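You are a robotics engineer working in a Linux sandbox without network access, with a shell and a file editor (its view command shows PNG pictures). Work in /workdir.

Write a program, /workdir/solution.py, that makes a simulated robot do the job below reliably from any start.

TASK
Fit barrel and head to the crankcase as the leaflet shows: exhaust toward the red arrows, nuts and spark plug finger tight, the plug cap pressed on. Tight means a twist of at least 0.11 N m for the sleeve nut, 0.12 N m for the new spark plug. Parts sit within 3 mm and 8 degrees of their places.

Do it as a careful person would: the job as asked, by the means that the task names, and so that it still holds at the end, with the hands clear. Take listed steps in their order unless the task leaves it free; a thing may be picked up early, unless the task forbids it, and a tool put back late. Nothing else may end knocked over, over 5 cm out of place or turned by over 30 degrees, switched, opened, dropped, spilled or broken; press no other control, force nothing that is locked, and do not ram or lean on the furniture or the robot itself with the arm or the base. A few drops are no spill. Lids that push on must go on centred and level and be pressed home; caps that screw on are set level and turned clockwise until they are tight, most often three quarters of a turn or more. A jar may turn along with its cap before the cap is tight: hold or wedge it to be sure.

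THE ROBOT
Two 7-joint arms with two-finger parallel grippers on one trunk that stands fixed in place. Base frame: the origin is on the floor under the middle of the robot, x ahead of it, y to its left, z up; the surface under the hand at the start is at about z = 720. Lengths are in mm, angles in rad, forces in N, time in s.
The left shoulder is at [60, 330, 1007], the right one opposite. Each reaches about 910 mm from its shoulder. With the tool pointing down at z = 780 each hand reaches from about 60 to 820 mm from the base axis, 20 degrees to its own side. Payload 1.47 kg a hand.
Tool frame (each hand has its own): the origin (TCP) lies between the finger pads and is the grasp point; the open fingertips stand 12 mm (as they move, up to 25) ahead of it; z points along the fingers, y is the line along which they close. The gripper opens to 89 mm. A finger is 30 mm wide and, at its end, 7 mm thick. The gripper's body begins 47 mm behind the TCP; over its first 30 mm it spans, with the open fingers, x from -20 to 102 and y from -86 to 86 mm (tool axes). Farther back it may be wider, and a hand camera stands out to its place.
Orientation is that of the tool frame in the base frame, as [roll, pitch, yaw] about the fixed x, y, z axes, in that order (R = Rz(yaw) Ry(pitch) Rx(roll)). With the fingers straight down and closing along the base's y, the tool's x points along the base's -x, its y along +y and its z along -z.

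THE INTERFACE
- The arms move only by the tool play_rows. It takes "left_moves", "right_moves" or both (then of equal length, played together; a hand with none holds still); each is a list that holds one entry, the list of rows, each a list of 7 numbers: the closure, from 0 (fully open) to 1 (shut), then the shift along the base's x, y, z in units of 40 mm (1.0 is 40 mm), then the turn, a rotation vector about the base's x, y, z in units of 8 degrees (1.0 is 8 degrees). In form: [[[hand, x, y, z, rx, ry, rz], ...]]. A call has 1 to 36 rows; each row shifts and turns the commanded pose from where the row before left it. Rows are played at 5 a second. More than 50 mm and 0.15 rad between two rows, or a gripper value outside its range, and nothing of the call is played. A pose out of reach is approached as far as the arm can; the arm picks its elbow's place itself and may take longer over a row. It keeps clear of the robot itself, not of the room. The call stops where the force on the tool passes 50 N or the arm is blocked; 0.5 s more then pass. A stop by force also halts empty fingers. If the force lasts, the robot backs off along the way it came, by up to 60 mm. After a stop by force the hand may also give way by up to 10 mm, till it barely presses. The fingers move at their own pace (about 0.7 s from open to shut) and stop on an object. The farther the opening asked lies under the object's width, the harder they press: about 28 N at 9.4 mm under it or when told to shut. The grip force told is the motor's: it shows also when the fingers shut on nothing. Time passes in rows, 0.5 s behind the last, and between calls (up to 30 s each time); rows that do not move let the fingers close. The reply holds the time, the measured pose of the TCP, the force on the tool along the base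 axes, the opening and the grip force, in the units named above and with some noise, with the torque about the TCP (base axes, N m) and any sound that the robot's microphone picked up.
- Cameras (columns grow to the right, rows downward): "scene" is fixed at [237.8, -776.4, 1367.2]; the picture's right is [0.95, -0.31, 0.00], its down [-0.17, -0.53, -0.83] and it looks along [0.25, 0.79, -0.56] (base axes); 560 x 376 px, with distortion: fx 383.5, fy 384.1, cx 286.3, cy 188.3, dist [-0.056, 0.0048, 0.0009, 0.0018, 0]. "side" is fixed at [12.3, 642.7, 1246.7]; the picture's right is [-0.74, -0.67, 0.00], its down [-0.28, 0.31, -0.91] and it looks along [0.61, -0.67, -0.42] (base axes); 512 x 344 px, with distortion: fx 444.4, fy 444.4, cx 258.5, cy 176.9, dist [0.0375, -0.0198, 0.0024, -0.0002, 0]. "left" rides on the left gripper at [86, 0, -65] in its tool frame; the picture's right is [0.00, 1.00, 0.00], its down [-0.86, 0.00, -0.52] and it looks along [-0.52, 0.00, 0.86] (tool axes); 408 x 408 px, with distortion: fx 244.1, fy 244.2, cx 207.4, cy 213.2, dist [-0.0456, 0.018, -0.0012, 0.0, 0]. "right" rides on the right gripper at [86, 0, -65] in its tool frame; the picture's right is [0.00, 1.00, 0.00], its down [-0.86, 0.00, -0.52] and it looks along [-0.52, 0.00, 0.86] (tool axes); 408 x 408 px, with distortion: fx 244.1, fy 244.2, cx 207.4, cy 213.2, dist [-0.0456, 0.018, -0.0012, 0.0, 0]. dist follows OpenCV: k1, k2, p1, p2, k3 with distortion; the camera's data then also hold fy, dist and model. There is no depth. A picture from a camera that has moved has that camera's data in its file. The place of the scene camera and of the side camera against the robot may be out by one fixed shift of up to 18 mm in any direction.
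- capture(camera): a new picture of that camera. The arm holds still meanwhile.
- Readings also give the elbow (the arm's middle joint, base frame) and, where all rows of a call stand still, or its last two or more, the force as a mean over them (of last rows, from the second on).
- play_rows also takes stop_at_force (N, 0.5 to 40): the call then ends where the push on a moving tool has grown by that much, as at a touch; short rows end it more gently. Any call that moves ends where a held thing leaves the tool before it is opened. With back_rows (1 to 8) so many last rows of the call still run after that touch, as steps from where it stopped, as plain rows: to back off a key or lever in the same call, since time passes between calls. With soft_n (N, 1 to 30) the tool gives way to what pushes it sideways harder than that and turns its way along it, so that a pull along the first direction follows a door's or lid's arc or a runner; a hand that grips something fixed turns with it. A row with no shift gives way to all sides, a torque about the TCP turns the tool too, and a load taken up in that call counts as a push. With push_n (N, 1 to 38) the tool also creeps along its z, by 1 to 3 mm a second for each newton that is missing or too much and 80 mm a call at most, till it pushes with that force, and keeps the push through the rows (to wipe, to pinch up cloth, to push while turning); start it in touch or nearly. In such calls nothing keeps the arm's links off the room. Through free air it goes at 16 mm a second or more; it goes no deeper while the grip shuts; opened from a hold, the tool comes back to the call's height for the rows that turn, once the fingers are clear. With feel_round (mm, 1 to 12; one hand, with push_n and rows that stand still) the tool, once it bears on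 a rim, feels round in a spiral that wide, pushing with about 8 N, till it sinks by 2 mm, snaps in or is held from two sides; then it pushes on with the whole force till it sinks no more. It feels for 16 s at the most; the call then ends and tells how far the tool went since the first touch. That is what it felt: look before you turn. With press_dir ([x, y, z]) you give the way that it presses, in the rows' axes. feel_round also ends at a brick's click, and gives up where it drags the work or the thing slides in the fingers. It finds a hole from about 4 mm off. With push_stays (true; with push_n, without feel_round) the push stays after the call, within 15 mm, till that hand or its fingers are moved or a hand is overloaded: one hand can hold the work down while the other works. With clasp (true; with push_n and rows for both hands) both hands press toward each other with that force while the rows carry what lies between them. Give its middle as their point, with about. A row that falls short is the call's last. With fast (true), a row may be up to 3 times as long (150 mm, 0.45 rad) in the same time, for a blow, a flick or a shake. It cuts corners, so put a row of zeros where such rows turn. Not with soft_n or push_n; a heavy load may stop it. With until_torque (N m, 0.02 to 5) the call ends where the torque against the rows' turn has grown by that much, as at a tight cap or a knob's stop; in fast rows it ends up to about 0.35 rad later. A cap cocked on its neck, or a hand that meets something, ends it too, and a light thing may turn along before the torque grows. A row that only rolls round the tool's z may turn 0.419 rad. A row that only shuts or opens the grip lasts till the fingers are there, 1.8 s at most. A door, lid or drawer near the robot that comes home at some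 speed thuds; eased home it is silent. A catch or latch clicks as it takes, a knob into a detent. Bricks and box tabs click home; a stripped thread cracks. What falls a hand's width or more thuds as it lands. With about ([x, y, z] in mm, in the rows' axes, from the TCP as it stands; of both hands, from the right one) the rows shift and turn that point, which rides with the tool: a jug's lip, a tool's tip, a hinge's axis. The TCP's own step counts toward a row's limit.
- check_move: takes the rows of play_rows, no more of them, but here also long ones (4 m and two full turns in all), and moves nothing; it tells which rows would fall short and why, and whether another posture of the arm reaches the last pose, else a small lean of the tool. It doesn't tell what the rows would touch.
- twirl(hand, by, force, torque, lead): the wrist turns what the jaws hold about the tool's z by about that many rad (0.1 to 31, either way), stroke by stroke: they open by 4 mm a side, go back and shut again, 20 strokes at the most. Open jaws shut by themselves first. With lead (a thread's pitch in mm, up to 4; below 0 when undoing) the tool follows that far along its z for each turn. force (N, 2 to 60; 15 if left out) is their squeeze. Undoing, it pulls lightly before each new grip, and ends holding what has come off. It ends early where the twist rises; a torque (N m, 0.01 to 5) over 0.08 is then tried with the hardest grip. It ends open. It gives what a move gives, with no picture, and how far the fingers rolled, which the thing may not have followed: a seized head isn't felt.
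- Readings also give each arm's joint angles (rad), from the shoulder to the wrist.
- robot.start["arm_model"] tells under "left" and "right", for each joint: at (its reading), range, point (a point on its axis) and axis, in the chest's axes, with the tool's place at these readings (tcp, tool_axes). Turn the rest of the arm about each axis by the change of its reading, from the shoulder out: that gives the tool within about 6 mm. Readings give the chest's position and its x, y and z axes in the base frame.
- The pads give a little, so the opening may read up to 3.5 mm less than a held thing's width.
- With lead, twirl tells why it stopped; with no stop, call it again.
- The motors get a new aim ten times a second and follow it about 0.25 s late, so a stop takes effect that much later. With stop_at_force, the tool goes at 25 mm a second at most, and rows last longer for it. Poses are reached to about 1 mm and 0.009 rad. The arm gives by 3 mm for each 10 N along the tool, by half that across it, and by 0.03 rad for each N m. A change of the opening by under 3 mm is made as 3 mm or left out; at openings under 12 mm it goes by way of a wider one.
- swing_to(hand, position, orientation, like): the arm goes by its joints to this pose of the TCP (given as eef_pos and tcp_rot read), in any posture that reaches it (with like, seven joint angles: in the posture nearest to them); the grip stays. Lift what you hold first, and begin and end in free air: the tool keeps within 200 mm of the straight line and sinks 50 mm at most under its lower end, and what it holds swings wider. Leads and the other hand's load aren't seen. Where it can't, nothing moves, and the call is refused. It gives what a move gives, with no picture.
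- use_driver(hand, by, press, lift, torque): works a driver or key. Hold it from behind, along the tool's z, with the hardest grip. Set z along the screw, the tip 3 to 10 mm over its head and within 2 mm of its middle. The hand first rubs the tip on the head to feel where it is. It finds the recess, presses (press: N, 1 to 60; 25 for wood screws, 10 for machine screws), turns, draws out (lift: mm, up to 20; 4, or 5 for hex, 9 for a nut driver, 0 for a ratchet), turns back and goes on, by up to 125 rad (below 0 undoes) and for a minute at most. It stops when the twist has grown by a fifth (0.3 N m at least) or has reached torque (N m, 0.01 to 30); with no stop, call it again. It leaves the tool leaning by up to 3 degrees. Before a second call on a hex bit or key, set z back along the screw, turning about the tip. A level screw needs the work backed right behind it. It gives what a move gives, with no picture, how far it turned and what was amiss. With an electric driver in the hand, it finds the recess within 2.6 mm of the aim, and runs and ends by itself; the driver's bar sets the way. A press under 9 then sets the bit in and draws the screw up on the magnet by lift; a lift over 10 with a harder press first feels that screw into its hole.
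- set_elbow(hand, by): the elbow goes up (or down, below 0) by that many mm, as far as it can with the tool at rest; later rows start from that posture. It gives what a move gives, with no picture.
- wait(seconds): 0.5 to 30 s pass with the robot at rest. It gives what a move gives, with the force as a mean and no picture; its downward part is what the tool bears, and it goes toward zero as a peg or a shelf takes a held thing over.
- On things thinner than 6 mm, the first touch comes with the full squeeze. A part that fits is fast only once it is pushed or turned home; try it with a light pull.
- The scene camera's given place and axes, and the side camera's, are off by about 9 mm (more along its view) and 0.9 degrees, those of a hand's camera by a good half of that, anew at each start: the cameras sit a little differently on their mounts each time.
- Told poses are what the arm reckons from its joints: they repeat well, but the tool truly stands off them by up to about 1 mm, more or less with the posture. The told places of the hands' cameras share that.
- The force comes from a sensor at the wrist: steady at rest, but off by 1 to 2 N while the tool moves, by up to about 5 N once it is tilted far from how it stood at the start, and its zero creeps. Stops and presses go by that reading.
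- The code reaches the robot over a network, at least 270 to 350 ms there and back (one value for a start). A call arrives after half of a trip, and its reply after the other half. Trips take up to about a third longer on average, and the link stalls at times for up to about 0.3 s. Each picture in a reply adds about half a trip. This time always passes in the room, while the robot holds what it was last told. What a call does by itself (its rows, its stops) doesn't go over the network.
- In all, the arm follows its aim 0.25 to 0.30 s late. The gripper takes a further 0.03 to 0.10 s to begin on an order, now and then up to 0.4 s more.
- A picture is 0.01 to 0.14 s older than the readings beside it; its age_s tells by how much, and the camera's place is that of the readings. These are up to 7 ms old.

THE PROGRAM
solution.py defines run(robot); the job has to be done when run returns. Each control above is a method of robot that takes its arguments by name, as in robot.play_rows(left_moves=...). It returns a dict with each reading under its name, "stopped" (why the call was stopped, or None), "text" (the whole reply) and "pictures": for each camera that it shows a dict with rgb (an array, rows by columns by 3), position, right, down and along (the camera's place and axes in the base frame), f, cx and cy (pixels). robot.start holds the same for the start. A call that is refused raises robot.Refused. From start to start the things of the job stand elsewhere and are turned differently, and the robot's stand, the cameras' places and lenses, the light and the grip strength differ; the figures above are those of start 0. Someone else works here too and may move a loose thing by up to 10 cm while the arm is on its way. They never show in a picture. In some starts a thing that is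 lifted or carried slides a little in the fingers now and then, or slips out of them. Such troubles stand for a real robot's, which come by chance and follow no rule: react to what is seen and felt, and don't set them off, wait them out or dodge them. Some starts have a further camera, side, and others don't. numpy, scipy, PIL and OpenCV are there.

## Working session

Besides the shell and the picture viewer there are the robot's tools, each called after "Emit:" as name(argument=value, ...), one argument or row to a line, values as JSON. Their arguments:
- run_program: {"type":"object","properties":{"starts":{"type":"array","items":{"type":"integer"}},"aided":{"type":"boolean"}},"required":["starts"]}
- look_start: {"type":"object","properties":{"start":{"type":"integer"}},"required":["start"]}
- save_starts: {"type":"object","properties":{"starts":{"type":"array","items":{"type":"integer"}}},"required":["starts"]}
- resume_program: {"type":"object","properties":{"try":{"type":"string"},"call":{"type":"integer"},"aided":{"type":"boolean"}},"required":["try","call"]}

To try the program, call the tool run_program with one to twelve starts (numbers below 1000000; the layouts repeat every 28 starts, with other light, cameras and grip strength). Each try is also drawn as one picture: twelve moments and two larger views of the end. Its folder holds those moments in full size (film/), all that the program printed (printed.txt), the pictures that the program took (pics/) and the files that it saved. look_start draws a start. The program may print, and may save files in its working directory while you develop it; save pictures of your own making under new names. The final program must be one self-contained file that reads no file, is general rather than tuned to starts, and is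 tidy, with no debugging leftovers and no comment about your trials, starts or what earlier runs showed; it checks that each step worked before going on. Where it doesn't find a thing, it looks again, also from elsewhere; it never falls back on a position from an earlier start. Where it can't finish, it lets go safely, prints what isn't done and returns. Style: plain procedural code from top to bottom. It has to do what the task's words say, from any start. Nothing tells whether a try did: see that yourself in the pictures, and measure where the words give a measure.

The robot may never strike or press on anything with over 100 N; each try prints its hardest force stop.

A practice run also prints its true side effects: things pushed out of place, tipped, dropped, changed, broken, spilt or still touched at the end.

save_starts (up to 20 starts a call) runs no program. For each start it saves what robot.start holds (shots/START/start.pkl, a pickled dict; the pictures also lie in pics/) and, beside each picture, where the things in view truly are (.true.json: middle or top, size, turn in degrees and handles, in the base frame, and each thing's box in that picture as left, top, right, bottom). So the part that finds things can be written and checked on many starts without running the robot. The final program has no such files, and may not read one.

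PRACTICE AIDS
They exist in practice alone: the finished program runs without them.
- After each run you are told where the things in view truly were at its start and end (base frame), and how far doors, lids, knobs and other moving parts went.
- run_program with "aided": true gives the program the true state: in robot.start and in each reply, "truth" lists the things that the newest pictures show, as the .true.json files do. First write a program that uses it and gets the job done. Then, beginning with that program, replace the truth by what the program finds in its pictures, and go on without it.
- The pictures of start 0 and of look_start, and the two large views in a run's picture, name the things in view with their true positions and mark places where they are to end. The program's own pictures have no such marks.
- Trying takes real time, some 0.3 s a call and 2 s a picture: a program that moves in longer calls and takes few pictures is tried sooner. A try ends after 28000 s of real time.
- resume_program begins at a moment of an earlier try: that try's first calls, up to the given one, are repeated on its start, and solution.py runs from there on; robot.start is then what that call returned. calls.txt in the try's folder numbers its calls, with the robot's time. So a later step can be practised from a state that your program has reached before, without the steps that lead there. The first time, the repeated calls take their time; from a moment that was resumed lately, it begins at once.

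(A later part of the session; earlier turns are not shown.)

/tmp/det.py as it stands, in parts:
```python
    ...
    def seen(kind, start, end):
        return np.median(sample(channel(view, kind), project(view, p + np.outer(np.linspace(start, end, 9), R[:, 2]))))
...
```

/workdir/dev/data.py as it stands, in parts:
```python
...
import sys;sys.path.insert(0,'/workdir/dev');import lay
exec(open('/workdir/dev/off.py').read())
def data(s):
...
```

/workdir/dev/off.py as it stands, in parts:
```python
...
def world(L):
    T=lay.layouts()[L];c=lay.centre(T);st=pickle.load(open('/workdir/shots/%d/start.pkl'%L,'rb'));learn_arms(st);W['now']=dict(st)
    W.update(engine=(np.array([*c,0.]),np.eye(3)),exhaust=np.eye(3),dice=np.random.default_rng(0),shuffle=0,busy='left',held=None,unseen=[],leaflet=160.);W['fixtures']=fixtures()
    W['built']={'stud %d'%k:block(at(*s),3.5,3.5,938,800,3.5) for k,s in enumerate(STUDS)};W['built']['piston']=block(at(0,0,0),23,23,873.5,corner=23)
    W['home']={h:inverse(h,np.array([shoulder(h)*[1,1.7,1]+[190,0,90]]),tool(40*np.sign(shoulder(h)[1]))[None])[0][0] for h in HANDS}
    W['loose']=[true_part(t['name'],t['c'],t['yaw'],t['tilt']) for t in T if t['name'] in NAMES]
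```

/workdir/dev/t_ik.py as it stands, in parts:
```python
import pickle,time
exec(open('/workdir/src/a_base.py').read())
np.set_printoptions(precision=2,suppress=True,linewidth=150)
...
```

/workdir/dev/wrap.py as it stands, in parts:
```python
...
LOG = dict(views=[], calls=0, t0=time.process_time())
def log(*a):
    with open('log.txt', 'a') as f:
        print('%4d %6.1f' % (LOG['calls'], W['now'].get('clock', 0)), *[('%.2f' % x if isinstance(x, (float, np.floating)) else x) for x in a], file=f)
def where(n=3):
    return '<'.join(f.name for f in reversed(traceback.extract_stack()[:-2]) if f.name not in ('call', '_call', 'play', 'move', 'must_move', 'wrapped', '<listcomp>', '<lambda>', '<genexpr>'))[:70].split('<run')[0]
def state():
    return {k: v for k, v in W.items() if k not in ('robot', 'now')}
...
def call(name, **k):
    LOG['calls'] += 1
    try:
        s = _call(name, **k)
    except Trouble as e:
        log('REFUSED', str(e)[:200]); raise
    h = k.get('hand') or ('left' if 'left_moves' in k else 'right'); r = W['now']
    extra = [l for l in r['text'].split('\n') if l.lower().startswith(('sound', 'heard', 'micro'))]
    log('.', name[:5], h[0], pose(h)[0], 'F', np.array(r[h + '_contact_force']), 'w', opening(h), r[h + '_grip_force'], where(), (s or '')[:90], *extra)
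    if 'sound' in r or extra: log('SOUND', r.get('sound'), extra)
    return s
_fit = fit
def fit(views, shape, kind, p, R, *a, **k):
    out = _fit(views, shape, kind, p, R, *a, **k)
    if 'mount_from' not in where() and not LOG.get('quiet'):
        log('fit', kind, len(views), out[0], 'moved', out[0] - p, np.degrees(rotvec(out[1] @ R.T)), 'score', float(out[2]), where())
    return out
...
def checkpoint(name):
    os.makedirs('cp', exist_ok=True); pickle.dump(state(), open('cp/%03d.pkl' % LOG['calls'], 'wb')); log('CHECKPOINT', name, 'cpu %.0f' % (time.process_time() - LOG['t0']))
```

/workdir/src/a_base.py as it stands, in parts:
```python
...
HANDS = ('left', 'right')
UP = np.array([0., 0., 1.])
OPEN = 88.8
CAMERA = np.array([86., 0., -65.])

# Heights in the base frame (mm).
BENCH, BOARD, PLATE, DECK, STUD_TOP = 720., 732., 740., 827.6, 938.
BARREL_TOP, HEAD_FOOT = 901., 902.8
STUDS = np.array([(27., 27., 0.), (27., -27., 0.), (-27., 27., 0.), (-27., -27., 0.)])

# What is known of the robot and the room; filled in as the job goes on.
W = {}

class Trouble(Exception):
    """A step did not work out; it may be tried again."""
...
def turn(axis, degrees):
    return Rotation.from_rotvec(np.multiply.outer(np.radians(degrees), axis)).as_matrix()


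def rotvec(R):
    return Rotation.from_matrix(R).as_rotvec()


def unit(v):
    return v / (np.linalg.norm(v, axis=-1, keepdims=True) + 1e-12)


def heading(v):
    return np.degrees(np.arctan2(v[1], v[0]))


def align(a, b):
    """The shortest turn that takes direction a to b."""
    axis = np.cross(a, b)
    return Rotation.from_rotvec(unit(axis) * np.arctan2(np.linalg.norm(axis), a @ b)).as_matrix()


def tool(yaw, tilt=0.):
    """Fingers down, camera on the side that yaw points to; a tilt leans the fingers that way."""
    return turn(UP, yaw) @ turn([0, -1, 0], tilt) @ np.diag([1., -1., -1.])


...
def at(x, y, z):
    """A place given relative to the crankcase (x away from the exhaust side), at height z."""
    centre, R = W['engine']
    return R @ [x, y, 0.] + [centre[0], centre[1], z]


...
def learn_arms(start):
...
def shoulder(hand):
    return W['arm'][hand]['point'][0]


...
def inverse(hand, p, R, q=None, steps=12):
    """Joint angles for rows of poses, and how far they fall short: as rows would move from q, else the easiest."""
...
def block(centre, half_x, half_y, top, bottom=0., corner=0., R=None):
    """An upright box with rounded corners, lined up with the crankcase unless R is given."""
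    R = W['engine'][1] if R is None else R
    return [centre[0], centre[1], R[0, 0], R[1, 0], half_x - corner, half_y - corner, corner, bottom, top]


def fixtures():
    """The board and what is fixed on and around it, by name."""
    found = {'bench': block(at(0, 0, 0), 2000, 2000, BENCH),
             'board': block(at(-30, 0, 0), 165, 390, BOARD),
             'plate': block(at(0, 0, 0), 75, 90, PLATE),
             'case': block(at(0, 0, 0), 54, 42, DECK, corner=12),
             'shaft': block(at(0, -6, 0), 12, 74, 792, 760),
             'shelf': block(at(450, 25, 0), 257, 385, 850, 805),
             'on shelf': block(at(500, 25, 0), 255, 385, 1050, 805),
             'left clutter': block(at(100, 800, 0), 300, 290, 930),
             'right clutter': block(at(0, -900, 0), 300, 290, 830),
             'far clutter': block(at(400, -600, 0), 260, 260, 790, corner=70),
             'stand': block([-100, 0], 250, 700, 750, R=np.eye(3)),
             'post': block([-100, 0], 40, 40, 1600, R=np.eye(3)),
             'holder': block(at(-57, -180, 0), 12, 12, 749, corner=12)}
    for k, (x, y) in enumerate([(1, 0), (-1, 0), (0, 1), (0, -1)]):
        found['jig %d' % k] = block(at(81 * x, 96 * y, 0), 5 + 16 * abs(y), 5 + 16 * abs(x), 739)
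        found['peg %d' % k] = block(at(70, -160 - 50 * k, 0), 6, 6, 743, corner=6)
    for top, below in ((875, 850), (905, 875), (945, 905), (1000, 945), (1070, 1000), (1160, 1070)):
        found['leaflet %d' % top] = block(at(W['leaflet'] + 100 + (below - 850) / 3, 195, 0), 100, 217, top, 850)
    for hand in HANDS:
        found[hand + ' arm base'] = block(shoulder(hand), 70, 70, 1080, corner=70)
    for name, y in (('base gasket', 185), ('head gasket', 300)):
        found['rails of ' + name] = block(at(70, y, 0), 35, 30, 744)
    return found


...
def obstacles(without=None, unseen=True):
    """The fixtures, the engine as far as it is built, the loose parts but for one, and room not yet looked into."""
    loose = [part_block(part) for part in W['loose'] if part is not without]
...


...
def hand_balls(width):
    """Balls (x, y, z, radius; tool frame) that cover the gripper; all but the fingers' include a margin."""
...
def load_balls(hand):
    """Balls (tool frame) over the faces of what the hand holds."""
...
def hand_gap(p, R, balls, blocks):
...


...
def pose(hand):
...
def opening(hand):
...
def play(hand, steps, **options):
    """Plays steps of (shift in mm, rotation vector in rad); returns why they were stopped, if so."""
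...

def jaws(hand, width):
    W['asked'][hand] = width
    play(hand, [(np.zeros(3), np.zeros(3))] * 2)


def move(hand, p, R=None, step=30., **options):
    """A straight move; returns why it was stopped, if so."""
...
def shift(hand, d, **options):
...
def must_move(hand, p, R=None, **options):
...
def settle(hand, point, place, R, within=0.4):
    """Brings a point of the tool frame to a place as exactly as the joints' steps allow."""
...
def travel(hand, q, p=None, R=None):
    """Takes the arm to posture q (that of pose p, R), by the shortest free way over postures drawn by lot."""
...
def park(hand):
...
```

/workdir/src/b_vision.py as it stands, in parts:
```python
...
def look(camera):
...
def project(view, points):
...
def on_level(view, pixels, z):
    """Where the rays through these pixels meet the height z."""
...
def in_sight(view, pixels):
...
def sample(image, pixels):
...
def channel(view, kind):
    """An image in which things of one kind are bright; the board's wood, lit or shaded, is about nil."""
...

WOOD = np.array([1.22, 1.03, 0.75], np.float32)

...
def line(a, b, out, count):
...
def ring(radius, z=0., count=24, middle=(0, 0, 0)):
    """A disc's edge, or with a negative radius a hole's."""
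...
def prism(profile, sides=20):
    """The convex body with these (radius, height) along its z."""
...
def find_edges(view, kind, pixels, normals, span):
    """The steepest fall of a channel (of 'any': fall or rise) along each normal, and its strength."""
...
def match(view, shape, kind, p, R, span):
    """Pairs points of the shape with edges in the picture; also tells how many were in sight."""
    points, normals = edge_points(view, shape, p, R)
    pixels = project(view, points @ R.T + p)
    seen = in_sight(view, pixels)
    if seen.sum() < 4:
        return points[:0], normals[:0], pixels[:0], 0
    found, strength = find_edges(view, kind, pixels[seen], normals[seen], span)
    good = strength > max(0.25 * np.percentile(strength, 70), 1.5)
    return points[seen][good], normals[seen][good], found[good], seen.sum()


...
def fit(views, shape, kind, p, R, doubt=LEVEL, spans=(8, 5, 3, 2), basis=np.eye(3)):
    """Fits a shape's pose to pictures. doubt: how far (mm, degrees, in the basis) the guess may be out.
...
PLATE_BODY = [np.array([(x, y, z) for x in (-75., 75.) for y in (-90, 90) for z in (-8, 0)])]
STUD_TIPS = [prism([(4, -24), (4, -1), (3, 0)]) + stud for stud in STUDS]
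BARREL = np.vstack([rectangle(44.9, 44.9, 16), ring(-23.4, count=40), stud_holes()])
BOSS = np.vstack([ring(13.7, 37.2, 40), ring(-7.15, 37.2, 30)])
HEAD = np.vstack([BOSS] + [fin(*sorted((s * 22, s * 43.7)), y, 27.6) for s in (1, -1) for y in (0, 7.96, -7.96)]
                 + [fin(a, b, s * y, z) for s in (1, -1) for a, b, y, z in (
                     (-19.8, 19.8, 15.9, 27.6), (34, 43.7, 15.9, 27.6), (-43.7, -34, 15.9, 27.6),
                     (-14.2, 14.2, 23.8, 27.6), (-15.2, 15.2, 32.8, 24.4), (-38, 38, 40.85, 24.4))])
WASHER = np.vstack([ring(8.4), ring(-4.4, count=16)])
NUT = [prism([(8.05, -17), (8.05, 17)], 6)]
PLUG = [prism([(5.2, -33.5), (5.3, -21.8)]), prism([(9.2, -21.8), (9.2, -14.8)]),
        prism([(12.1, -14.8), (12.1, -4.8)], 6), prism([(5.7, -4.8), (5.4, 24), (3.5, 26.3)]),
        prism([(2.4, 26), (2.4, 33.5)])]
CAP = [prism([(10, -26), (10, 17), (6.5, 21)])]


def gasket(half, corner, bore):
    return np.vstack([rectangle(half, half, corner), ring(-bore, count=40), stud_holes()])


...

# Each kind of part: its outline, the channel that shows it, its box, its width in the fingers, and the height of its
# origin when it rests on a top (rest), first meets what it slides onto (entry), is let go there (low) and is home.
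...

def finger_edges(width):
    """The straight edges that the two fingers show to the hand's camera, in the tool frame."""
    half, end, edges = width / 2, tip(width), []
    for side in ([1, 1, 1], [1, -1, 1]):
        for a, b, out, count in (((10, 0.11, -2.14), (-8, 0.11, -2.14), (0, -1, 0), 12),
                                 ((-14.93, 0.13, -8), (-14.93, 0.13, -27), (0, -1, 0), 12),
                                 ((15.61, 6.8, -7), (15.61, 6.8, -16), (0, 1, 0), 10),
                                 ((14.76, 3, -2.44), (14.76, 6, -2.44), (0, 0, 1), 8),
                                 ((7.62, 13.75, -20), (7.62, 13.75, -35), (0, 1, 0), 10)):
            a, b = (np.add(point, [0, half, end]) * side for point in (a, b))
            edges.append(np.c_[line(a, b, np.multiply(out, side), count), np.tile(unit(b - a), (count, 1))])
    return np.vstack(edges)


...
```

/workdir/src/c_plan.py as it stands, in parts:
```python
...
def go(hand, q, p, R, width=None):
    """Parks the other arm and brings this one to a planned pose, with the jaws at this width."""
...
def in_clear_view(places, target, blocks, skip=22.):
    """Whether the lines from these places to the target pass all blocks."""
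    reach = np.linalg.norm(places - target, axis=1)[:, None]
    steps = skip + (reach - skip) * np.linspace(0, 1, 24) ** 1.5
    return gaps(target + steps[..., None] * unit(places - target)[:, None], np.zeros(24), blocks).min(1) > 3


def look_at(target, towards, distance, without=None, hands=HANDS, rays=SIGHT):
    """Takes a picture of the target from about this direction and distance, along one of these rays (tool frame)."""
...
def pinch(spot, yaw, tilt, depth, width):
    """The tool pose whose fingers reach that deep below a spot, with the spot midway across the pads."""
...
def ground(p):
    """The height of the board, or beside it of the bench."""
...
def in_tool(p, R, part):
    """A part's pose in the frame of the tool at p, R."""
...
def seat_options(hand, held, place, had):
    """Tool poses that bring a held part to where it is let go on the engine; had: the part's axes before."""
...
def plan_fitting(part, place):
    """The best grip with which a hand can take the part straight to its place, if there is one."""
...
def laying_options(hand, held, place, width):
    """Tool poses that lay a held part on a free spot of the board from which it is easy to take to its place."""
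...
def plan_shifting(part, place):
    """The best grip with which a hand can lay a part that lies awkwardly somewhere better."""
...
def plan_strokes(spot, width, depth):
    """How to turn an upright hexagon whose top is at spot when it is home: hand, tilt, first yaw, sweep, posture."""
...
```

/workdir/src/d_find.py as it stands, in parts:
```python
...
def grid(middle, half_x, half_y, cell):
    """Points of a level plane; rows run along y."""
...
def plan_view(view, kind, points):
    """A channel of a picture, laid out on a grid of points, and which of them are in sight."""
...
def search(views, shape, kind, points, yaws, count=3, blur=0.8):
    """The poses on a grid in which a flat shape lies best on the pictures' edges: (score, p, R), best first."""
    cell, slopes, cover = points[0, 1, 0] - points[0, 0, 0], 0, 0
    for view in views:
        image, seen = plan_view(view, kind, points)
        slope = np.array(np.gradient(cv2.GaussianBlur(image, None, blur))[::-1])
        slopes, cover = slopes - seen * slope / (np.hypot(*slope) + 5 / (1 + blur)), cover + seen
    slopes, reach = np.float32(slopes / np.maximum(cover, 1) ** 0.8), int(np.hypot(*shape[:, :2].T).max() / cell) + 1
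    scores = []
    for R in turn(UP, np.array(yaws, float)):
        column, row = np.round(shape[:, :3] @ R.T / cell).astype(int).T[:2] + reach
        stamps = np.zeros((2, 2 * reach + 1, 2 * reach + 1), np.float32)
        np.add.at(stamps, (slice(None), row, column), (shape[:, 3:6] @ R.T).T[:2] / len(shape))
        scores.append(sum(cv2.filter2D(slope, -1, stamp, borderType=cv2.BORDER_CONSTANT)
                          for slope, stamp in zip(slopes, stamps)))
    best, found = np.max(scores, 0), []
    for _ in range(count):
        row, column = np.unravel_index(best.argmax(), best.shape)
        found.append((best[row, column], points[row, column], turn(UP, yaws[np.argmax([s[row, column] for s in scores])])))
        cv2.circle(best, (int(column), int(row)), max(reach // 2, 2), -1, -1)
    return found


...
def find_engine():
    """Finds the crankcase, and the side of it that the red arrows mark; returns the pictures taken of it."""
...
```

```bash
cd /workdir && python - <<'E'
s=open('src/a_base.py').read()
s=s.replace("""    for top, below in ((875, 850), (905, 875), (945, 905), (1000, 945), (1070, 1000), (1160, 1070)):
        found['leaflet %d' % top] = block(at(W['leaflet'] + 100 + (below - 850) / 3, 195, 0), 100, 217, top, 850)
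""","""    edge, R = W['leaflet'] or (at(158, 110, 0), W['engine'][1])
    for top, below in ((875, 850), (905, 875), (945, 905), (1000, 945), (1070, 1000), (1160, 1070)):
        found['leaflet %d' % top] = block(edge + R @ [98 + (below - 850) / 3, 85, 0], 100, 220, top, 850, R=R)
""")
s=s.replace("""        found['peg %d' % k] = block(at(70, -160 - 50 * k, 0), 6, 6, 743, corner=6)
""","""        found['peg %d' % k] = block(at(*HOLDERS['washer'][k]), 6, 6, 743, corner=6)
""")
s=s.replace("""    for name, y in (('base gasket', 185), ('head gasket', 300)):
        found['rails of ' + name] = block(at(70, y, 0), 35, 30, 744)
""","""    for name in ('base gasket', 'head gasket'):
        found['rails of ' + name] = block(at(*HOLDERS[name][0]), 35, 30, 744)
""")
s=s.replace("""
# What is known of the robot""","""
# Where the board's rails and pegs, fixed relative to the crankcase, hold a thin part's top.
HOLDERS = {'base gasket': [(70, 185, 745.5)], 'head gasket': [(70, 300, 745.5)],
           'washer': [(70, y, 743.6) for y in (-160, -210, -260, -310)]}

# What is known of the robot""")
s=s.replace("""def jaws(hand, width):
    W['asked'][hand] = width
    play(hand, [(np.zeros(3), np.zeros(3))] * 2)
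""","""def jaws(hand, width):
    W['asked'][hand] = width
    play(hand, [STILL] * 2)
""")
s=s.replace("""CAMERA = np.array([86., 0., -65.])
""","""CAMERA = np.array([86., 0., -65.])
STILL = (np.zeros(3), np.zeros(3))
""")
open('src/a_base.py','w').write(s)

s=open('src/c_plan.py').read()
s=s.replace("np.linspace(0, 1, 24) ** 1.5","np.linspace(0, 1, 40) ** 1.3").replace("np.zeros(24), blocks).min(1) > 3","np.zeros(40), blocks).min(1) > 3")
open('src/c_plan.py','w').write(s)

s=open('src/b_vision.py').read()
s=s.replace("""CAP = [prism([(10, -26), (10, 17), (6.5, 21)])]
""","""CAP = [prism([(10, -26), (10, 17), (6.5, 21)])]
INSULATOR = np.vstack([line([a, s * radius, 0], [b, s * radius, 0], [0, s, 0], count) for s in (1, -1)
                       for a, b, radius, count in ((-3, 24, 5.6, 12), (-14, -6, 11, 3))]
                      + [line([26, -4, 0], [26, 4, 0], [1, 0, 0], 3)])
LEAFLET_EDGE = line([0, -110, 0], [0, 110, 0], [-1, 0, 0], 60)
""")
s=s.replace("""STUD_TIPS = [prism([(4, -24), (4, -1), (3, 0)]) + stud for stud in STUDS]
""","")
s=s.replace("""WOOD = np.array([1.22""","""def seen(view, kind, points):
    return sample(channel(view, kind), project(view, points))


def tint(view, kind, points):
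    \"\"\"A colour channel's share of the brightness at these points.\"\"\"
    return seen(view, kind, points).mean() / (seen(view, 'grey', points).mean() + 3)


WOOD = np.array([1.22""")
s=s.replace("""    seen = in_sight(view, pixels)
    if seen.sum() < 4:
        return points[:0], normals[:0], pixels[:0], 0
    found, strength = find_edges(view, kind, pixels[seen], normals[seen], span)
    good = strength > max(0.25 * np.percentile(strength, 70), 1.5)
    return points[seen][good], normals[seen][good], found[good], seen.sum()""","""    shown = in_sight(view, pixels)
    if shown.sum() < 4:
        return points[:0], normals[:0], pixels[:0], 0
    found, strength = find_edges(view, kind, pixels[shown], normals[shown], span)
    good = strength > max(0.25 * np.percentile(strength, 70), 1.5)
    return points[shown][good], normals[shown][good], found[good], shown.sum()""")
open('src/b_vision.py','w').write(s)

s=open('src/d_find.py').read()
s=s.replace("""        image, seen = plan_view(view, kind, points)""","""        image, shown = plan_view(view, kind, points)""").replace("slopes - seen * slope / (np.hypot(*slope) + 5 / (1 + blur)), cover + seen","slopes - shown * slope / (np.hypot(*slope) + 5 / (1 + blur)), cover + shown")
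s+='''

def lying(yaw, slope=0.):
    """The axes of a nut, the plug or the cap whose top end points that way."""
    return turn(UP, yaw) @ turn([0, 1, 0], 90 - slope) @ turn(UP, 30)


def resting(name, p):
    """Where a part at about this place has its origin: on its holder, if that is there, else on the ground."""
    heights = [z for x, y, z in HOLDERS.get(name, ()) if np.linalg.norm((at(x, y, z) - p)[:2]) < KINDS[name]['width'] / 3]
    return np.array([p[0], p[1], heights[0] if heights else ground(p) + KINDS[name]['rest']])


def patches(view, name, points):
    """Brass patches of about a nut's size, or red ones of the cap's, on a grid: (score, p, R)."""
    (red, shown), (brass, _), (grey, _) = (plan_view(view, kind, points) for kind in ('red', 'brass', 'grey'))
    mask = shown & ((brass > 12 + 0.2 * grey) & (red < 0.55 * brass) if name == 'nut' else red > 15 + 0.55 * grey)
    count, labels = cv2.connectedComponents(cv2.morphologyEx(np.uint8(mask), cv2.MORPH_OPEN, np.ones((3, 3))))
    cell, found = points[0, 1, 0] - points[0, 0, 0], []
    for label in range(1, count):
        patch = points[labels == label]
        share = len(patch) * cell ** 2 / (560 if name == 'nut' else 900)
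        if 0.25 < share < 3.5:
            spread, axes = np.linalg.eigh(np.cov(patch.T))
            if 2.2 ** 2 < spread[1] < 13 ** 2:
                steep = unit(view['place'] - patch.mean(0))[2]
                found.append((min(share, 1) * steep, patch.mean(0), lying(heading(axes[:, 2]))))
    return found


def plug_likeness(view, p, R):
    """How much a place looks like the plug: a white insulator, a grey hexagon and a dark thread in a row."""
    pieces = [p + np.outer(np.linspace(a, b, 9), R[:, 2]) for a, b in ((0, 22), (-19, -7), (-31, -24))]
    white, _, dark = (np.median(seen(view, 'grey', piece)) + 1 for piece in pieces)
    neutral = min(tint(view, 'steel', piece) for piece in pieces)
    return np.prod(np.clip([2.2 * (white - dark) / (white + dark), neutral / 0.22, white / 150], 0, 1))


# For each kind of part: the height at which it is looked for, the turns that are tried, and the least score.
SOUGHT = {'base gasket': (745.5, range(0, 90, 10), 0.45), 'barrel': (815, range(0, 90, 6), 0.5),
          'head gasket': (745.5, range(0, 90, 10), 0.38), 'head': (760, range(0, 180, 6), 0.29),
          'washer': (743.6, [0], 0.68), 'nut': (740, None, 0.2), 'plug': (742, range(0, 360, 15), 0.5),
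          'cap': (742, None, 0.2)}


def spot(view, name, middle, half_x, half_y):
    """What may be loose parts of one kind, in a stretch of the bench round that middle: (score, p, R)."""
    (height, yaws, least), kind = SOUGHT[name], KINDS[name]
    points = grid(middle * [1, 1, 0] + height * UP, half_x, half_y, 1.5)
    if name == 'plug':
        found = [(score, p, lying(heading(R[:, 0]))) for score, p, R in search([view], INSULATOR, 'white', points, yaws, 12)]
        found = [(score * plug_likeness(view, p, R), p, R) for score, p, R in found]
    elif yaws is None:
        found = patches(view, name, points)
    else:
        found = search([view], kind['shape'], kind['colour'], points, yaws, 5 if name == 'washer' else 1)
    engine = np.array([W['fixtures']['case'], W['fixtures']['shaft'], *W['built'].values()])
    return [(score, p, R) for score, p, R in found if score > least and in_clear_view(view['place'][None], p, engine, 0)[0]]


def loose(name):
    return [part for part in W['loose'] if part['kind'] == name]


def survey():
    """Looks over the board, and on from elsewhere while some are missing, and lists the parts still to be fitted."""
    views, found = [], {name: [] for name in W['wanted']}
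    for k, (x, y, z) in enumerate([(-30, 270, 830), (125, 70, 745), (125, -70, 745), (-30, -270, 745), (-120, -30, 745),
                                   (-120, 300, 830), (-130, 110, 830), (90, -340, 745), (-130, -340, 745),
                                   (70, 320, 830), (0, -130, 745), (0, 130, 830)]):
        try:
            views.append(look_at(at(x, y, z) + W['shuffle'] * W['dice'].uniform(-5, 5, 3), UP, 1060 - z))
        except Trouble as trouble:
            print(trouble)
            continue
        parts = []
        for name in found:
            found[name] += [(*each, views[-1]) for each in spot(views[-1], name, at(-5, 0, 0), 200, 460)]
            apart = 24 if name in ('nut', 'washer') else np.inf
            for _, p, R, view in sorted(found[name], key=lambda each: -each[0]):
                if all(np.linalg.norm(p - part['p']) > apart for part in parts if part['kind'] == name):
                    parts.append(dict(kind=name, p=p, R=R, view=view))
        if k >= 4 and all(sum(part['kind'] == name for part in parts) >= W['wanted'].count(name) for name in found):
            break
    if not views:
        raise Trouble('the board could not be looked at')
    for part in parts:
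        kind, view = KINDS[part['kind']], part.pop('view')
        if 'radius' not in kind:
            part['p'], part['R'], _ = fit([view], kind['shape'], kind['colour'], resting(part['kind'], part['p']), part['R'])
        if part['kind'] == 'barrel':
            W['unseen'] = [block(part['p'], 71, 71, 795, corner=71)]
    W['loose'] = parts
    if not W['leaflet']:
        above = [view for view in views if (view['place'] - at(70, 0, 0)) @ W['engine'][1][:, 0] > 0]
        yaws = heading(W['engine'][1][:, 0]) + np.arange(-3, 3.1, 0.5)
        for score, p, R in search(above, LEAFLET_EDGE, 'light', grid(at(173, 110, 850), 20, 110, 1), yaws, 1, 2) if above else ():
            if score > 0.7:
                W['leaflet'] = (p * [1, 1, 0], R)
                W['fixtures'] = fixtures()


def exhaust_seen(view, p, R):
    """Whether the brown stub shows on the barrel's side at -x; None if the picture does not show that side."""
    points = p + (grid(np.zeros(3), 7, 7, 2)[..., ::-1] + [-46, 0, -43]).reshape(-1, 3) @ R.T
    if unit(view['place'] - points.mean(0)) @ -R[:, 0] > 0.33 and in_sight(view, project(view, points)).all():
        return tint(view, 'red', points) > 0.04


def examine_barrel(part):
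    """Finds out on which side the barrel's exhaust is, by looking at its corners in turn."""
    sides, known = part['R'] @ turn(UP, [0, 90, 180, 270]), {}
    corners = sorted(-sides[:, :, 0] - sides[:, :, 1], key=lambda corner: corner[0])
    for corner in corners[:1] + corners[:0:-1]:
        try:
            view = look_at(part['p'] - 30 * UP, corner + 1.5 * UP, 230, part)
        except Trouble as trouble:
            print(trouble)
            continue
        p, R, score = fit([view], BARREL, 'light', part['p'], part['R'], (3, 3, 0, 0, 0, 3))
        if score < 0.4 or np.linalg.norm(p - part['p']) > 6:
            raise Trouble('the barrel is not where it was')
        for k, side in enumerate(sides):
            known[k] = known.get(k) if exhaust_seen(view, p, side) is None else exhaust_seen(view, p, side)
        likely = [k for k in known if known[k]] or [k for k in known if known[k] is None]
        if len(likely) == 1:
            part['R'], W['unseen'] = sides[likely[0]], []
            return True
    raise Trouble("the barrel's exhaust was not found")


def outline(part):
    """The shape and channel by which a loose part is fitted; off the board, only the plug's insulator stands out."""
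    ends = part['p'] + np.outer([-30, 30], part['R'][:, 2])
    if part['kind'] == 'plug' and min(map(ground, ends)) < BOARD:
        return PLUG[3:4], 'white'
    return KINDS[part['kind']]['shape'], KINDS[part['kind']]['colour']


def fit_rod(part, views, spots):
    """Fits a nut, the plug or the cap, seen at these spots in the views, as lying, leaning or standing."""
    kind, (shape, colour), fits = KINDS[part['kind']], outline(part), []
    flat = ground(part['p']) + kind['rest']
    for height, slope, bonus in ((flat, 0, 0.1), (BOARD + 4, 25, 0), (BOARD + 4, -25, 0),
                                 (ground(part['p']) + kind['box'][1][2], 90, 0)):
        p = np.mean([on_level(view, project(view, place), height)[0] for view, place in zip(views, spots)], 0)
        p, R, score = fit(views, shape, colour, p, lying(heading(part['R'][:, 2]), slope), (9, 9, 2, 12, 12, 12),
                          (12, 8, 5, 3, 2))
        fits.append((score + bonus, p, R))
    score, p, R = max(fits, key=lambda each: each[0])
    if abs(R[2, 2]) < 0.12 and abs(p[2] - flat) < 3:
        p, R, _ = fit(views, shape, colour, resting(part['kind'], p), lying(heading(R[:, 2])), spans=(4, 3, 2))
    part.update(p=p, R=R)
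    return score


def bore_seen(view, p, R):
    """How much of a bore shows in a nut's end at -z; None if the picture does not show that end well."""
    face = p - 17 * R[:, 2]
    inner, outer = (face + np.vstack([ring(r)[:, :3] for r in radii]) @ R.T for radii in ((1.8, 2.6, 3.3), (5.2, 6)))
    if unit(view['place'] - face) @ -R[:, 2] > 0.34 and in_sight(view, project(view, outer)).all():
        return 1 - np.percentile(seen(view, 'grey', inner), 20) / (np.median(seen(view, 'grey', outer)) + 1e-6)


def examine_rod(part):
    """Measures how a nut, the plug or the cap lies; returns whether it also showed which way round it is."""
    name, views, spots, axis = part['kind'], [], [], unit(part['R'][:, 2] * [1, 1, 0])
    across = np.cross(UP, axis)
    for aside in [1.1 * axis, -1.1 * axis] * (name == 'nut') + [0.4 * across, -0.4 * across, 0.4 * axis, -0.4 * axis]:
        try:
            view = look_at(part['p'], UP + aside, 150 if name == 'nut' else 180, part)
        except Trouble as trouble:
            print(trouble)
            continue
        near = [each for each in spot(view, name, part['p'], 75, 75) if np.linalg.norm((each[1] - part['p'])[:2]) < 28]
        if near:
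            _, p, R = min(near, key=lambda each: np.linalg.norm(each[1] - part['p']) - 20 * each[0])
            views, spots = views + [view], spots + [p]
            if len(views) == 1:
                part['R'] = R
        elif not views:
            break
        if len(views) > 1 and np.linalg.norm(views[-1]['place'] - views[0]['place']) > 45:
            break
    if not views or fit_rod(part, views, spots) < 0.35:
        raise Trouble('the %s is not where it was' % name)
    p, ways = part['p'], [part['R'], part['R'] @ turn([1, 0, 0], 180)]
    if name == 'cap':
        nubs = [sum(seen(view, 'grey', p + np.outer([22, 23, 24, 25], R[:, 2])).mean() for view in views) for R in ways]
        part['R'] = ways[np.argmin(nubs)]
    if name == 'nut':
        bores = [[bore_seen(view, p, R) for view in views] for R in ways]
        first, second = (max([each for each in end if each is not None], default=0.22) for end in bores)
        part['R'] = ways[int(second > first)]
        return abs(first - second) > 0.09
    return True


def examine(part):
    """Looks closely at a loose part, where the survey does not tell enough; returns whether its pose is now known."""
    if part['kind'] == 'barrel':
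        return examine_barrel(part)
    return 'radius' not in KINDS[part['kind']] or examine_rod(part)
'''
open('src/d_find.py','w').write(s)
E
cat > src/e_hand.py <<'E'


# ---------------------------------------------------------------- handling

def felt(hand):
    """The force on the tool; a mean, where the last call gave one."""
    return np.array(W['now'].get(hand + '_mean force', W['now'][hand + '_contact_force']), float)


def gripping(hand):
    return opening(hand) > W['asked'][hand] + 1.5 and W['now'][hand + '_grip_force'] > 8


def slide(hand, distance, step, limit):
    """Lowers the hand in steps, giving way sideways, till it is that far down or is held up; returns the way left."""
    play(hand, [STILL] * 2)
    zero, left, give = felt(hand), distance, np.zeros(3)
    bottom = pose(hand)[0][2] - distance
    for _ in range(int(2 * distance / step) + 12):
        length = min(step, left)
        rows = int(np.ceil(length / 2))
        guard = dict(stop_at_force=min(limit + 2, 40)) if rows > 1 else {}
        stopped = play(hand, [((give - length * UP) / rows, np.zeros(3))] * rows + [STILL] * 2, **guard)
        before, left, push = left, pose(hand)[0][2] - bottom, felt(hand) - zero
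        if left < 0.5 or (before - left < 1 if stopped else push[2] > limit):
            break
        give = 0.12 * push * [1, 1, 0] * (np.hypot(*push[:2]) > 1.2 and not stopped)
    return left


def take(part, grip):
    """Takes a loose part with a planned grip, put right by a last look, and lifts it."""
    hand, name, kind = grip['hand'], part['kind'], KINDS[part['kind']]
    go(hand, grip['q'], grip['p'] + grip['rise'] * UP, grip['R'], grip['opening'])
    p, R, score = fit([look(hand)], *outline(part), part['p'], part['R'], (4, 4, 0, 0, 0, 6 * (name != 'washer')))
    turned = R @ part['R'].T
    if score < 0.35 or np.linalg.norm(p - part['p']) > 6 or np.linalg.norm(rotvec(turned)) > 0.2:
        raise Trouble('the %s is not where it was' % name)
    goal, Rg = p + turned @ (grip['p'] - part['p']), turned @ grip['R']
    part.update(p=p, R=R)
    settle(hand, np.zeros(3), goal + (grip['rise'] - 6) * UP, Rg, 0.6)
    left = slide(hand, pose(hand)[0][2] - goal[2], 30, 6)
    if left < 2.5:
        jaws(hand, max(grip['width'] - kind['squeeze'], 0))
    if left >= 2.5 or not gripping(hand) or ('rough' not in grip and abs(opening(hand) - grip['width']) > 4):
        jaws(hand, grip['opening'])
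        shift(hand, grip['rise'] * UP)
        raise Trouble('the fingers did not get hold of the %s' % name)
    missed = Rg.T @ (pose(hand)[0] - goal) * [1, 0, 1]
    W['held'] = dict(in_tool(goal + Rg @ missed, Rg, part), hand=hand, had=part['R'])
    W['loose'] = [each for each in W['loose'] if each is not part]
    must_move(hand, goal + grip['rise'] * UP, step=8)
    if not gripping(hand):
        raise Trouble('the %s slipped out of the fingers' % name)


def load_pose():
    """The place and axes of the held part."""
    held = W['held']
    p, R = pose(held['hand'])
    return p + R @ held['p'], R @ held['R']


def measure_load():
    """Measures how the part sits in the fingers; its depth in the picture is trusted only where it has slid."""
    held = W['held']
    hand, kind = held['hand'], KINDS[held['kind']]
    if not gripping(hand):
        raise Trouble('the %s slipped out of the fingers' % held['kind'])
    view, (p, R), (tcp, Rt) = look(hand), load_pose(), pose(hand)
    ray = unit(p - view['place'])
    basis = np.array([unit(np.cross(Rt[:, 1], ray)), np.cross(ray, unit(np.cross(Rt[:, 1], ray))), ray]).T
    best = fit([view], kind['shape'], kind['colour'], p, R, (1, 0.5, 0.25, 0.5, 1, 0.5), (5, 3, 2, 2), basis)
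    if best[2] > 0.3:
        held.update(in_tool(tcp, Rt, dict(held, p=best[0], R=best[1])))
    return view


def let_go(lift):
    hand = W['held']['hand']
    jaws(hand, min(opening(hand) + 9, OPEN))
    W['held'] = None
    must_move(hand, pose(hand)[0] + lift * UP, step=10)


def lay_down(place):
    """Lays the held part on a free spot of the board."""
    held = W['held']
    hand, name = held['hand'], held['kind']
    for option in laying_options(hand, held, place, opening(hand))[:1]:
        travel(hand, option['q'], option['p'], option['R'])
        slide(hand, 29, 30, 5)
        p, R = load_pose()
        W['loose'].insert(0, dict(kind=name, p=resting(name, p), R=lying(heading(R[:, 2])) if 'radius' in KINDS[name] else R))
        return let_go(30)
    raise Trouble('no room to lay the %s down' % name)


def fetch(name, place):
    """Takes a part of this kind so that it can be fitted; one that lies awkwardly is first laid somewhere better."""
    for shifts in range(4):
        if not loose(name):
            raise Trouble('no %s was found' % name)
        part = loose(name)[W['dice'].integers(len(loose(name))) if W['shuffle'] and not shifts else 0]
        grip = plan_fitting(part, place) if examine(part) else None
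        if grip:
            return take(part, grip)
        take(part, dict(plan_shifting(part, place), rough=True))
        lay_down(place)
    raise Trouble('the %s could not be laid so as to fit it' % name)


def upright(hand):
    """The tool's axes, turned so that the held part is upright and, if it is square, in line with the studs."""
    axes = load_pose()[1]
    R = align(axes[:, 2], UP)
    if KINDS[W['held']['kind']]['width'] > 25:
        R = turn(UP, 45 - (heading(W['engine'][1].T @ R @ axes[:, 0]) + 45) % 90) @ R
    return R @ pose(hand)[1]


# Where round its aim (mm) a part is tried in turn, until it goes on.
FEELING = np.vstack([np.zeros(3), 1.3 * turn(UP, [0, 180, 60, 240, 120, 300])[:, :, 0],
                     2.4 * turn(UP, [30, 210, 90, 270, 150, 330])[:, :, 0], 2.7 * turn(UP, [0, 180, 60, 240, 120, 300])[:, :, 0]])


def put_on(place):
    """Brings the held part over its place, feels for the way on, slides it down and lets go."""
    held = W['held']
    hand, name, kind = held['hand'], held['kind'], KINDS[held['kind']]
    measure_load()
    seats = seat_options(hand, held, place, held['had'])
    if not seats:
        raise Trouble('the %s cannot be fitted in this grip' % name)
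    travel(hand, seats[0]['q'], seats[0]['p'], seats[0]['R'])
    for k, offset in enumerate(FEELING):
        if k % 7 == 0:
            view, aim = measure_load(), place * [1, 1, 0] + (kind['entry'] + 2.5) * UP
            if 'head' in W['built']:
                p, _, score = fit([view], HEAD, 'light', at(0, 0, HEAD_FOOT), W['exhaust'], (1, 1, 0, 0, 0, 0), (3, 2, 2))
                aim += (p - at(0, 0, HEAD_FOOT)) * (score > 0.4)
            R = upright(hand)
        settle(hand, held['p'], aim + offset, R)
        if slide(hand, 6, 0.8, kind['touch']) < 1:
            break
        shift(hand, (aim[2] + 1 - load_pose()[0][2]) * UP)
    else:
        raise Trouble('the %s did not go on' % name)
    seated = kind['low'] == kind['home']
    slide(hand, load_pose()[0][2] - kind['low'] + 3 * seated, kind['step'], kind['push'])
    if seated and load_pose()[0][2] > kind['home'] + 3:
        raise Trouble('the %s did not go home' % name)
    W['on'] = True
    let_go(kind['entry'] - kind['low'] + 14)


def twist(hand, place):
    """The torque on the tool about the upright axis through a place."""
    return W['now'][hand + '_wrist_torque'][2] + np.cross(pose(hand)[0] - place, felt(hand))[2] / 1000


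def screw_in(name, place):
    """Turns a nut or the plug clockwise, stroke by stroke, until it is tight."""
    top, width, depth, pitch = THREADS[name]
    spot, wide, mine = place * [1, 1, 0] + top * UP, 1.155 * width + 7, W['built'].pop(name + str(place))
    try:
        hand, tilt, first, sweep, q = plan_strokes(spot, width, depth)
    finally:
        W['built'][name + str(place)] = mine

    def grip_pose(turned):
        return pinch(spot + pitch * (sweep - turned) / 360 * UP, first - turned, tilt, depth, width)

    def arc(start, end, **guard):
        """Turns the hand round the part; a first row brings it back onto the arc while the jaws move."""
        count = int(np.ceil(abs(end - start) / (8.4 if tilt else 23.7)))
        p, R = map(np.array, zip(pose(hand), *map(grip_pose, np.linspace(start, end, count + 1))))
        rows = list(zip(np.diff(p, axis=0), rotvec(R[1:] @ R[:-1].transpose(0, 2, 1))))
        rows[0] = tuple(0.7 * part for part in rows[0]) if not gripping(hand) else STILL
        return play(hand, rows + [STILL] * 2, **guard)

    p, R = grip_pose(0)
    go(hand, q, p + 30 * UP, R, wide)
    settle(hand, np.zeros(3), p + 24 * UP, R, 0.6)
    if slide(hand, pose(hand)[0][2] - p[2], 30, 5) > 2:
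        raise Trouble('the fingers did not get round the %s' % name)
    turned = 0
    for _ in range(14 * 360 // sweep):
        zero, pull = twist(hand, spot), felt(hand)
        W['asked'][hand] = width - 12
        while turned < sweep - 1:
            stopped = arc(turned, sweep, until_torque=0.15)
            if not gripping(hand):
                raise Trouble('the %s is not in the fingers' % name)
            turned = (first - heading(pose(hand)[1][:, 0] * [1, 1, 0]) + 60) % 360 - 60
            for _ in range(6 if stopped or twist(hand, spot) - zero > 0.07 else 0):
                if twist(hand, spot) - zero > FINGER_TIGHT:
                    jaws(hand, wide)
                    return must_move(hand, pose(hand)[0] + 30 * UP, step=10)
                arc(turned, turned + 2.5)
                turned += 2.5
        spot += 0.08 * (felt(hand) - pull) * [1, 1, 0]
        start = (turned + 30 * (opening(hand) > 1.07 * width) + 5) % 60 - 5
        W['asked'][hand] = wide
        arc(turned, start)
        turned = start
    raise Trouble('the %s did not get tight' % name)


# Of each threaded part: the height of its hexagon's top when home, its width, how deep it is gripped, its pitch.
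THREADS = {'nut': (952.4, 14, 10.5, 1.25), 'plug': (957, 21, 9, 1.)}
FINGER_TIGHT = 0.19
E
cat > src/y_main.py <<'E'


# ------------------------------------------------------------------ the job

def begin(robot):
    W.clear()
    W.update(robot=robot, now=robot.start, dice=np.random.default_rng(0), shuffle=0., busy=None, held=None, loose=[],
             unseen=[], leaflet=None, built={}, mount={}, wood={}, asked=dict.fromkeys(HANDS, OPEN), on=False,
             wanted=['base gasket', 'barrel', 'head gasket', 'head'] + ['washer'] * 4 + ['nut'] * 4 + ['plug', 'cap'],
             fixtures={'bench': block([0, 0], 2000, 2000, 950, R=np.eye(3)),
                       'beyond': block([1100, 0], 500, 2000, 1200, R=np.eye(3))})
    learn_arms(robot.start)
    W['home'] = {hand: inverse(hand, shoulder(hand)[None] * [1, 1.7, 1] + [190, 0, 90],
                               tool(40 * np.sign(shoulder(hand)[1]))[None])[0][0] for hand in HANDS}


def note_built(name, place, home):
    """Enters the room that a part takes on the engine, when it is home or only put on."""
    built, extra = W['built'], 0 if home else 9
    if name == 'barrel':
        built.update(barrel=block(place, 45, 45, BARREL_TOP, corner=16),
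                     exhaust=block(place - 57 * W['exhaust'][:, 0], 14, 14, 873, 843))
    if name == 'head':
        built.update(head=block(place, 45, 45, 930.6, corner=10), boss=block(place, 13.7, 13.7, 940.2, corner=13.7))
    if name == 'plug':
        built['insulator'] = block(place, 6, 6, 995.5 + extra, corner=6)
    if name in ('nut', 'plug', 'cap'):
        radius, top = {'nut': (8, 952.5), 'plug': (12, 957.2), 'cap': (10, 1014)}[name]
        built[name + str(place)] = block(place, radius, radius, top + extra, corner=radius)


def height_on_engine(name, place):
    """Looks at a part on the engine; returns the height at which it sits, or None if it does not show there."""
    kind = KINDS[name]
    home = place * [1, 1, 0] + kind['home'] * UP
    if name == 'washer':
        look_at(home + 25 * UP, UP + unit(home - at(0, 0, home[2])) * 0.25, 130)
        return kind['home']
    rod = 'radius' in kind
    for towards in ((-1.2, 0, 1), (-0.6, 1, 1), (-0.6, -1, 1)) if rod else ((-0.4, 0, 1), (0, 0.4, 1), (0, -0.4, 1)):
        view = look_at(home * [1, 1, 0] + max(home[2] + 30 * rod, STUD_TOP + 8) * UP, towards, 150)
        p, R, score = max((fit([view], kind['shape'], kind['colour'], home + rise * UP, W['exhaust'],
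                               (0.3, 0.3, 6, 0, 0, 20 * (name != 'cap')) if rod else (2, 2, 2, 0, 0, 2)) for rise in (0, 7)),
                          key=lambda each: each[2])
        if score > 0.35:
            if name in ('barrel', 'head') and np.linalg.norm(p - home) < 3.5:
                W['engine'] = (p * [1, 1, 0], W['engine'][1])
            return p[2]
    return None


def install(name, place):
    """Fits one part and checks it; what an earlier attempt got done is not done again."""
    if not W['on']:
        if not W['held']:
            fetch(name, place)
        put_on(place)
    note_built(name, place, False)
    if name in THREADS:
        screw_in(name, place)
    height = height_on_engine(name, place)
    if height is None:
        raise Trouble('the %s does not show in its place' % name)
    if abs(height - KINDS[name]['home']) > 3.5:
        print('the %s sits %.1f mm off its place' % (name, height - KINDS[name]['home']))
    note_built(name, place, True)


def get_clear():
    """Opens a hand that grips something fixed, and lifts it till it and its load are clear of things."""
    hand = W['busy']
    if W['held'] and not gripping(hand):
        W['held'] = None
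    if not W['held'] and gripping(hand):
        jaws(hand, min(opening(hand) + 9, OPEN))
    if W['held'] and np.linalg.norm((load_pose()[0] - at(0, 0, 0))[:2]) < 50:
        shift(hand, max(KINDS[W['held']['kind']]['entry'] + 14 - load_pose()[0][2], 0) * UP, step=5, stop_at_force=15)
    for _ in range(4):
        balls = np.vstack([hand_balls(max(opening(hand), 12)), load_balls(hand)])
        if hand_gap(*(each[None] for each in pose(hand)), balls, obstacles(unseen=False))[0] < 8:
            shift(hand, 15 * UP, step=5, stop_at_force=15)


def recover(name, place):
    """After a trouble: frees the hand, lays down what it can take again, and looks at the loose parts anew."""
    get_clear()
    if W['held'] and name not in HOLDERS:
        lay_down(place)
    if not W['held']:
        survey()


def do_job():
    while W['wanted']:
        name = W['wanted'][0]
        place = at(*STUDS[4 - W['wanted'].count(name)]) if name in ('washer', 'nut') else at(0, 0, 0)
        for attempt in range(6):
            try:
                W['shuffle'] = float(attempt)
                if attempt:
                    recover(name, place)
                install(name, place)
                break
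            except Trouble as trouble:
                print(trouble)
        else:
            raise Trouble('the %s could not be fitted' % name)
        W['wanted'].pop(0)
        W['on'] = False
        checkpoint(name)


def run(robot):
    begin(robot)
    try:
        find_engine()
        survey()
        checkpoint('survey')
        do_job()
    except Trouble as trouble:
        print('Stopped: %s. Not done: %s.' % (trouble, ', '.join(W['wanted'])))
    for hand in HANDS:
        park(hand)
E
python - <<'E'
s=open('/workdir/src/b_vision.py').read()
a=s.index("# Each kind of part: its outline");b=s.index("def finger_edges")
s=s[:a]+'''# Each kind of part: its outline, the channel that shows it, its box, its width in the fingers and by how much less they
# are asked to open. The height of its origin when it rests on a top (rest), first meets what it slides onto (entry), is
# let go there (low) and is home. The force (N) that shows a miss at the entry, and the step and force to slide it down.
KINDS = {
    'base gasket': dict(shape=gasket(40, 12, 27.3), colour='green', box=((-40, -40, -1.5), (40, 40, 0)), width=80,
                        squeeze=6, rest=1.5, entry=939.5, low=897, home=829.1, touch=2, step=10, push=3),
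    'barrel': dict(shape=BARREL, colour='light', box=((-70, -45, -83), (45, 45, 0)), width=27,
                   squeeze=27, rest=83, entry=1010, low=BARREL_TOP, home=BARREL_TOP, touch=4, step=8, push=8),
    'head gasket': dict(shape=gasket(38, 11, 23.8), colour='orange', box=((-38, -38, -1.5), (38, 38, 0)), width=76,
                        squeeze=6, rest=1.5, entry=939.5, low=913.5, home=HEAD_FOOT, touch=2, step=10, push=3),
    'head': dict(shape=HEAD, colour='light', box=((-45, -45, 0), (45, 45, 37.2)), width=85,
                 squeeze=15, rest=0, entry=STUD_TOP, low=HEAD_FOOT, home=HEAD_FOOT, touch=3.5, step=8, push=7),
    'washer': dict(shape=WASHER, colour='steel', box=((-8.4, -8.4, -1.6), (8.4, 8.4, 0)), width=16.8,
                   squeeze=4.8, rest=1.6, entry=939.6, low=935.5, home=918.1, touch=2, step=1, push=2),
    'nut': dict(shape=NUT, colour='brass', box=rod(8, 17), width=16, radius=8, hold=10,
                squeeze=14, rest=7, entry=955, low=947.5, home=935.4, touch=2.5, step=1.5, push=3),
    'plug': dict(shape=PLUG, colour='steel', box=rod(12, 33.5), width=11.2, radius=12, hold=17,
                 squeeze=11.2, rest=10.5, entry=973.5, low=966, home=961.8, touch=2.5, step=1, push=3),
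    'cap': dict(shape=CAP, colour='red', box=rod(10, 26), width=20, radius=10, hold=8,
                squeeze=12, rest=10, entry=1021.3, low=986, home=986, touch=2.5, step=1.5, push=36)}


'''+s[b:]
open('/workdir/src/b_vision.py','w').write(s)
s=open('/workdir/dev/off.py').read().replace("leaflet=160.","leaflet=None");open('/workdir/dev/off.py','w').write(s)
E
cat > dev/build.py <<'E'
import sys,glob,base64,zlib
s=''.join(open(f).read() for f in sorted(glob.glob('/workdir/src/[a-z]_*.py')))
for f in sys.argv[1:]:
    if ':' in f:
        r,n=f.split(':');d=open('/workdir/runs/%s/cp/%03d.pkl'%(r,int(n)),'rb').read();s+='\nRESUME=%r\n'%base64.b64encode(zlib.compress(d)).decode()
    else: s+='\n'+open('/workdir/dev/%s.py'%f).read()
compile(s,'solution.py','exec');open('/workdir/solution.py','w').write(s);print(len(s.split('\n')),'lines')
E
python - <<'E'
s=open('/workdir/dev/wrap.py').read()
s=s.replace("""        log('REFUSED', str(e)[:200]); raise""","""        LOG['calls'] -= 1; raise""")
s=s.replace("""    log('.', name[:5], h[0], pose(h)[0], 'F', np.array(r[h + '_contact_force']), 'w', opening(h), r[h + '_grip_force'], where(), (s or '')[:90], *extra)
""","""    log('.', name[:2], h[0], pose(h)[0], 'F', felt(h), 'T', r[h + '_wrist_torque'][2], 'w%.1f/%.0f' % (opening(h), r[h + '_grip_force']), where()[:30], (s or '')[:100].replace('stopped in', '').replace('the force on the tool changed by as much as was asked', 'FORCE').split('; the comm')[0])
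""").replace("""    if 'sound' in r or extra: log('SOUND', r.get('sound'), extra)
""","""    odd = {k: v for k, v in r.items() if not k.startswith(('left_', 'right_', 'chest')) and k not in ('stopped', 'text', 'clock', 'truth', 'pictures')}
    if odd or extra: log('SOUND', odd, extra)
""")
s=s.replace("""'score', float(out[2]), where())""","""'score', float(out[2]), where()[:30])""")
s=s.replace("""    os.makedirs('cp', exist_ok=True); pickle.dump(state(), open(""","""    if W['wanted'] and W['wanted'][0] == STOP: raise Trouble('dev stop')
    os.makedirs('cp', exist_ok=True); pickle.dump(dict(state(), calls=LOG['calls']), open(""")
s+='''
RESUME = STOP = None
_run = run
def run(robot):
    if not RESUME: return _run(robot)
    import base64, zlib
    begin(robot); W.update(pickle.loads(zlib.decompress(base64.b64decode(RESUME)))); LOG['calls'] = W.pop('calls')
    try: do_job()
    except Trouble as e: print('Stopped', e)
    for hand in HANDS: park(hand)
def print(*a, _p=print, **k):
    if 'file' in k: return _p(*a, **k)
    LOG['prints'] = LOG.get('prints', 0) + 1
    if LOG['prints'] < 14: _p('%d:' % LOG['calls'], *a)
    log('PRINT', *a)
'''
open('/workdir/dev/wrap.py','w').write(s)
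E
python dev/build.py wrap; python -m pyflakes solution.py 2>&1 | head
```

```text
1691 lines
python3.13: No module named pyflakes
```

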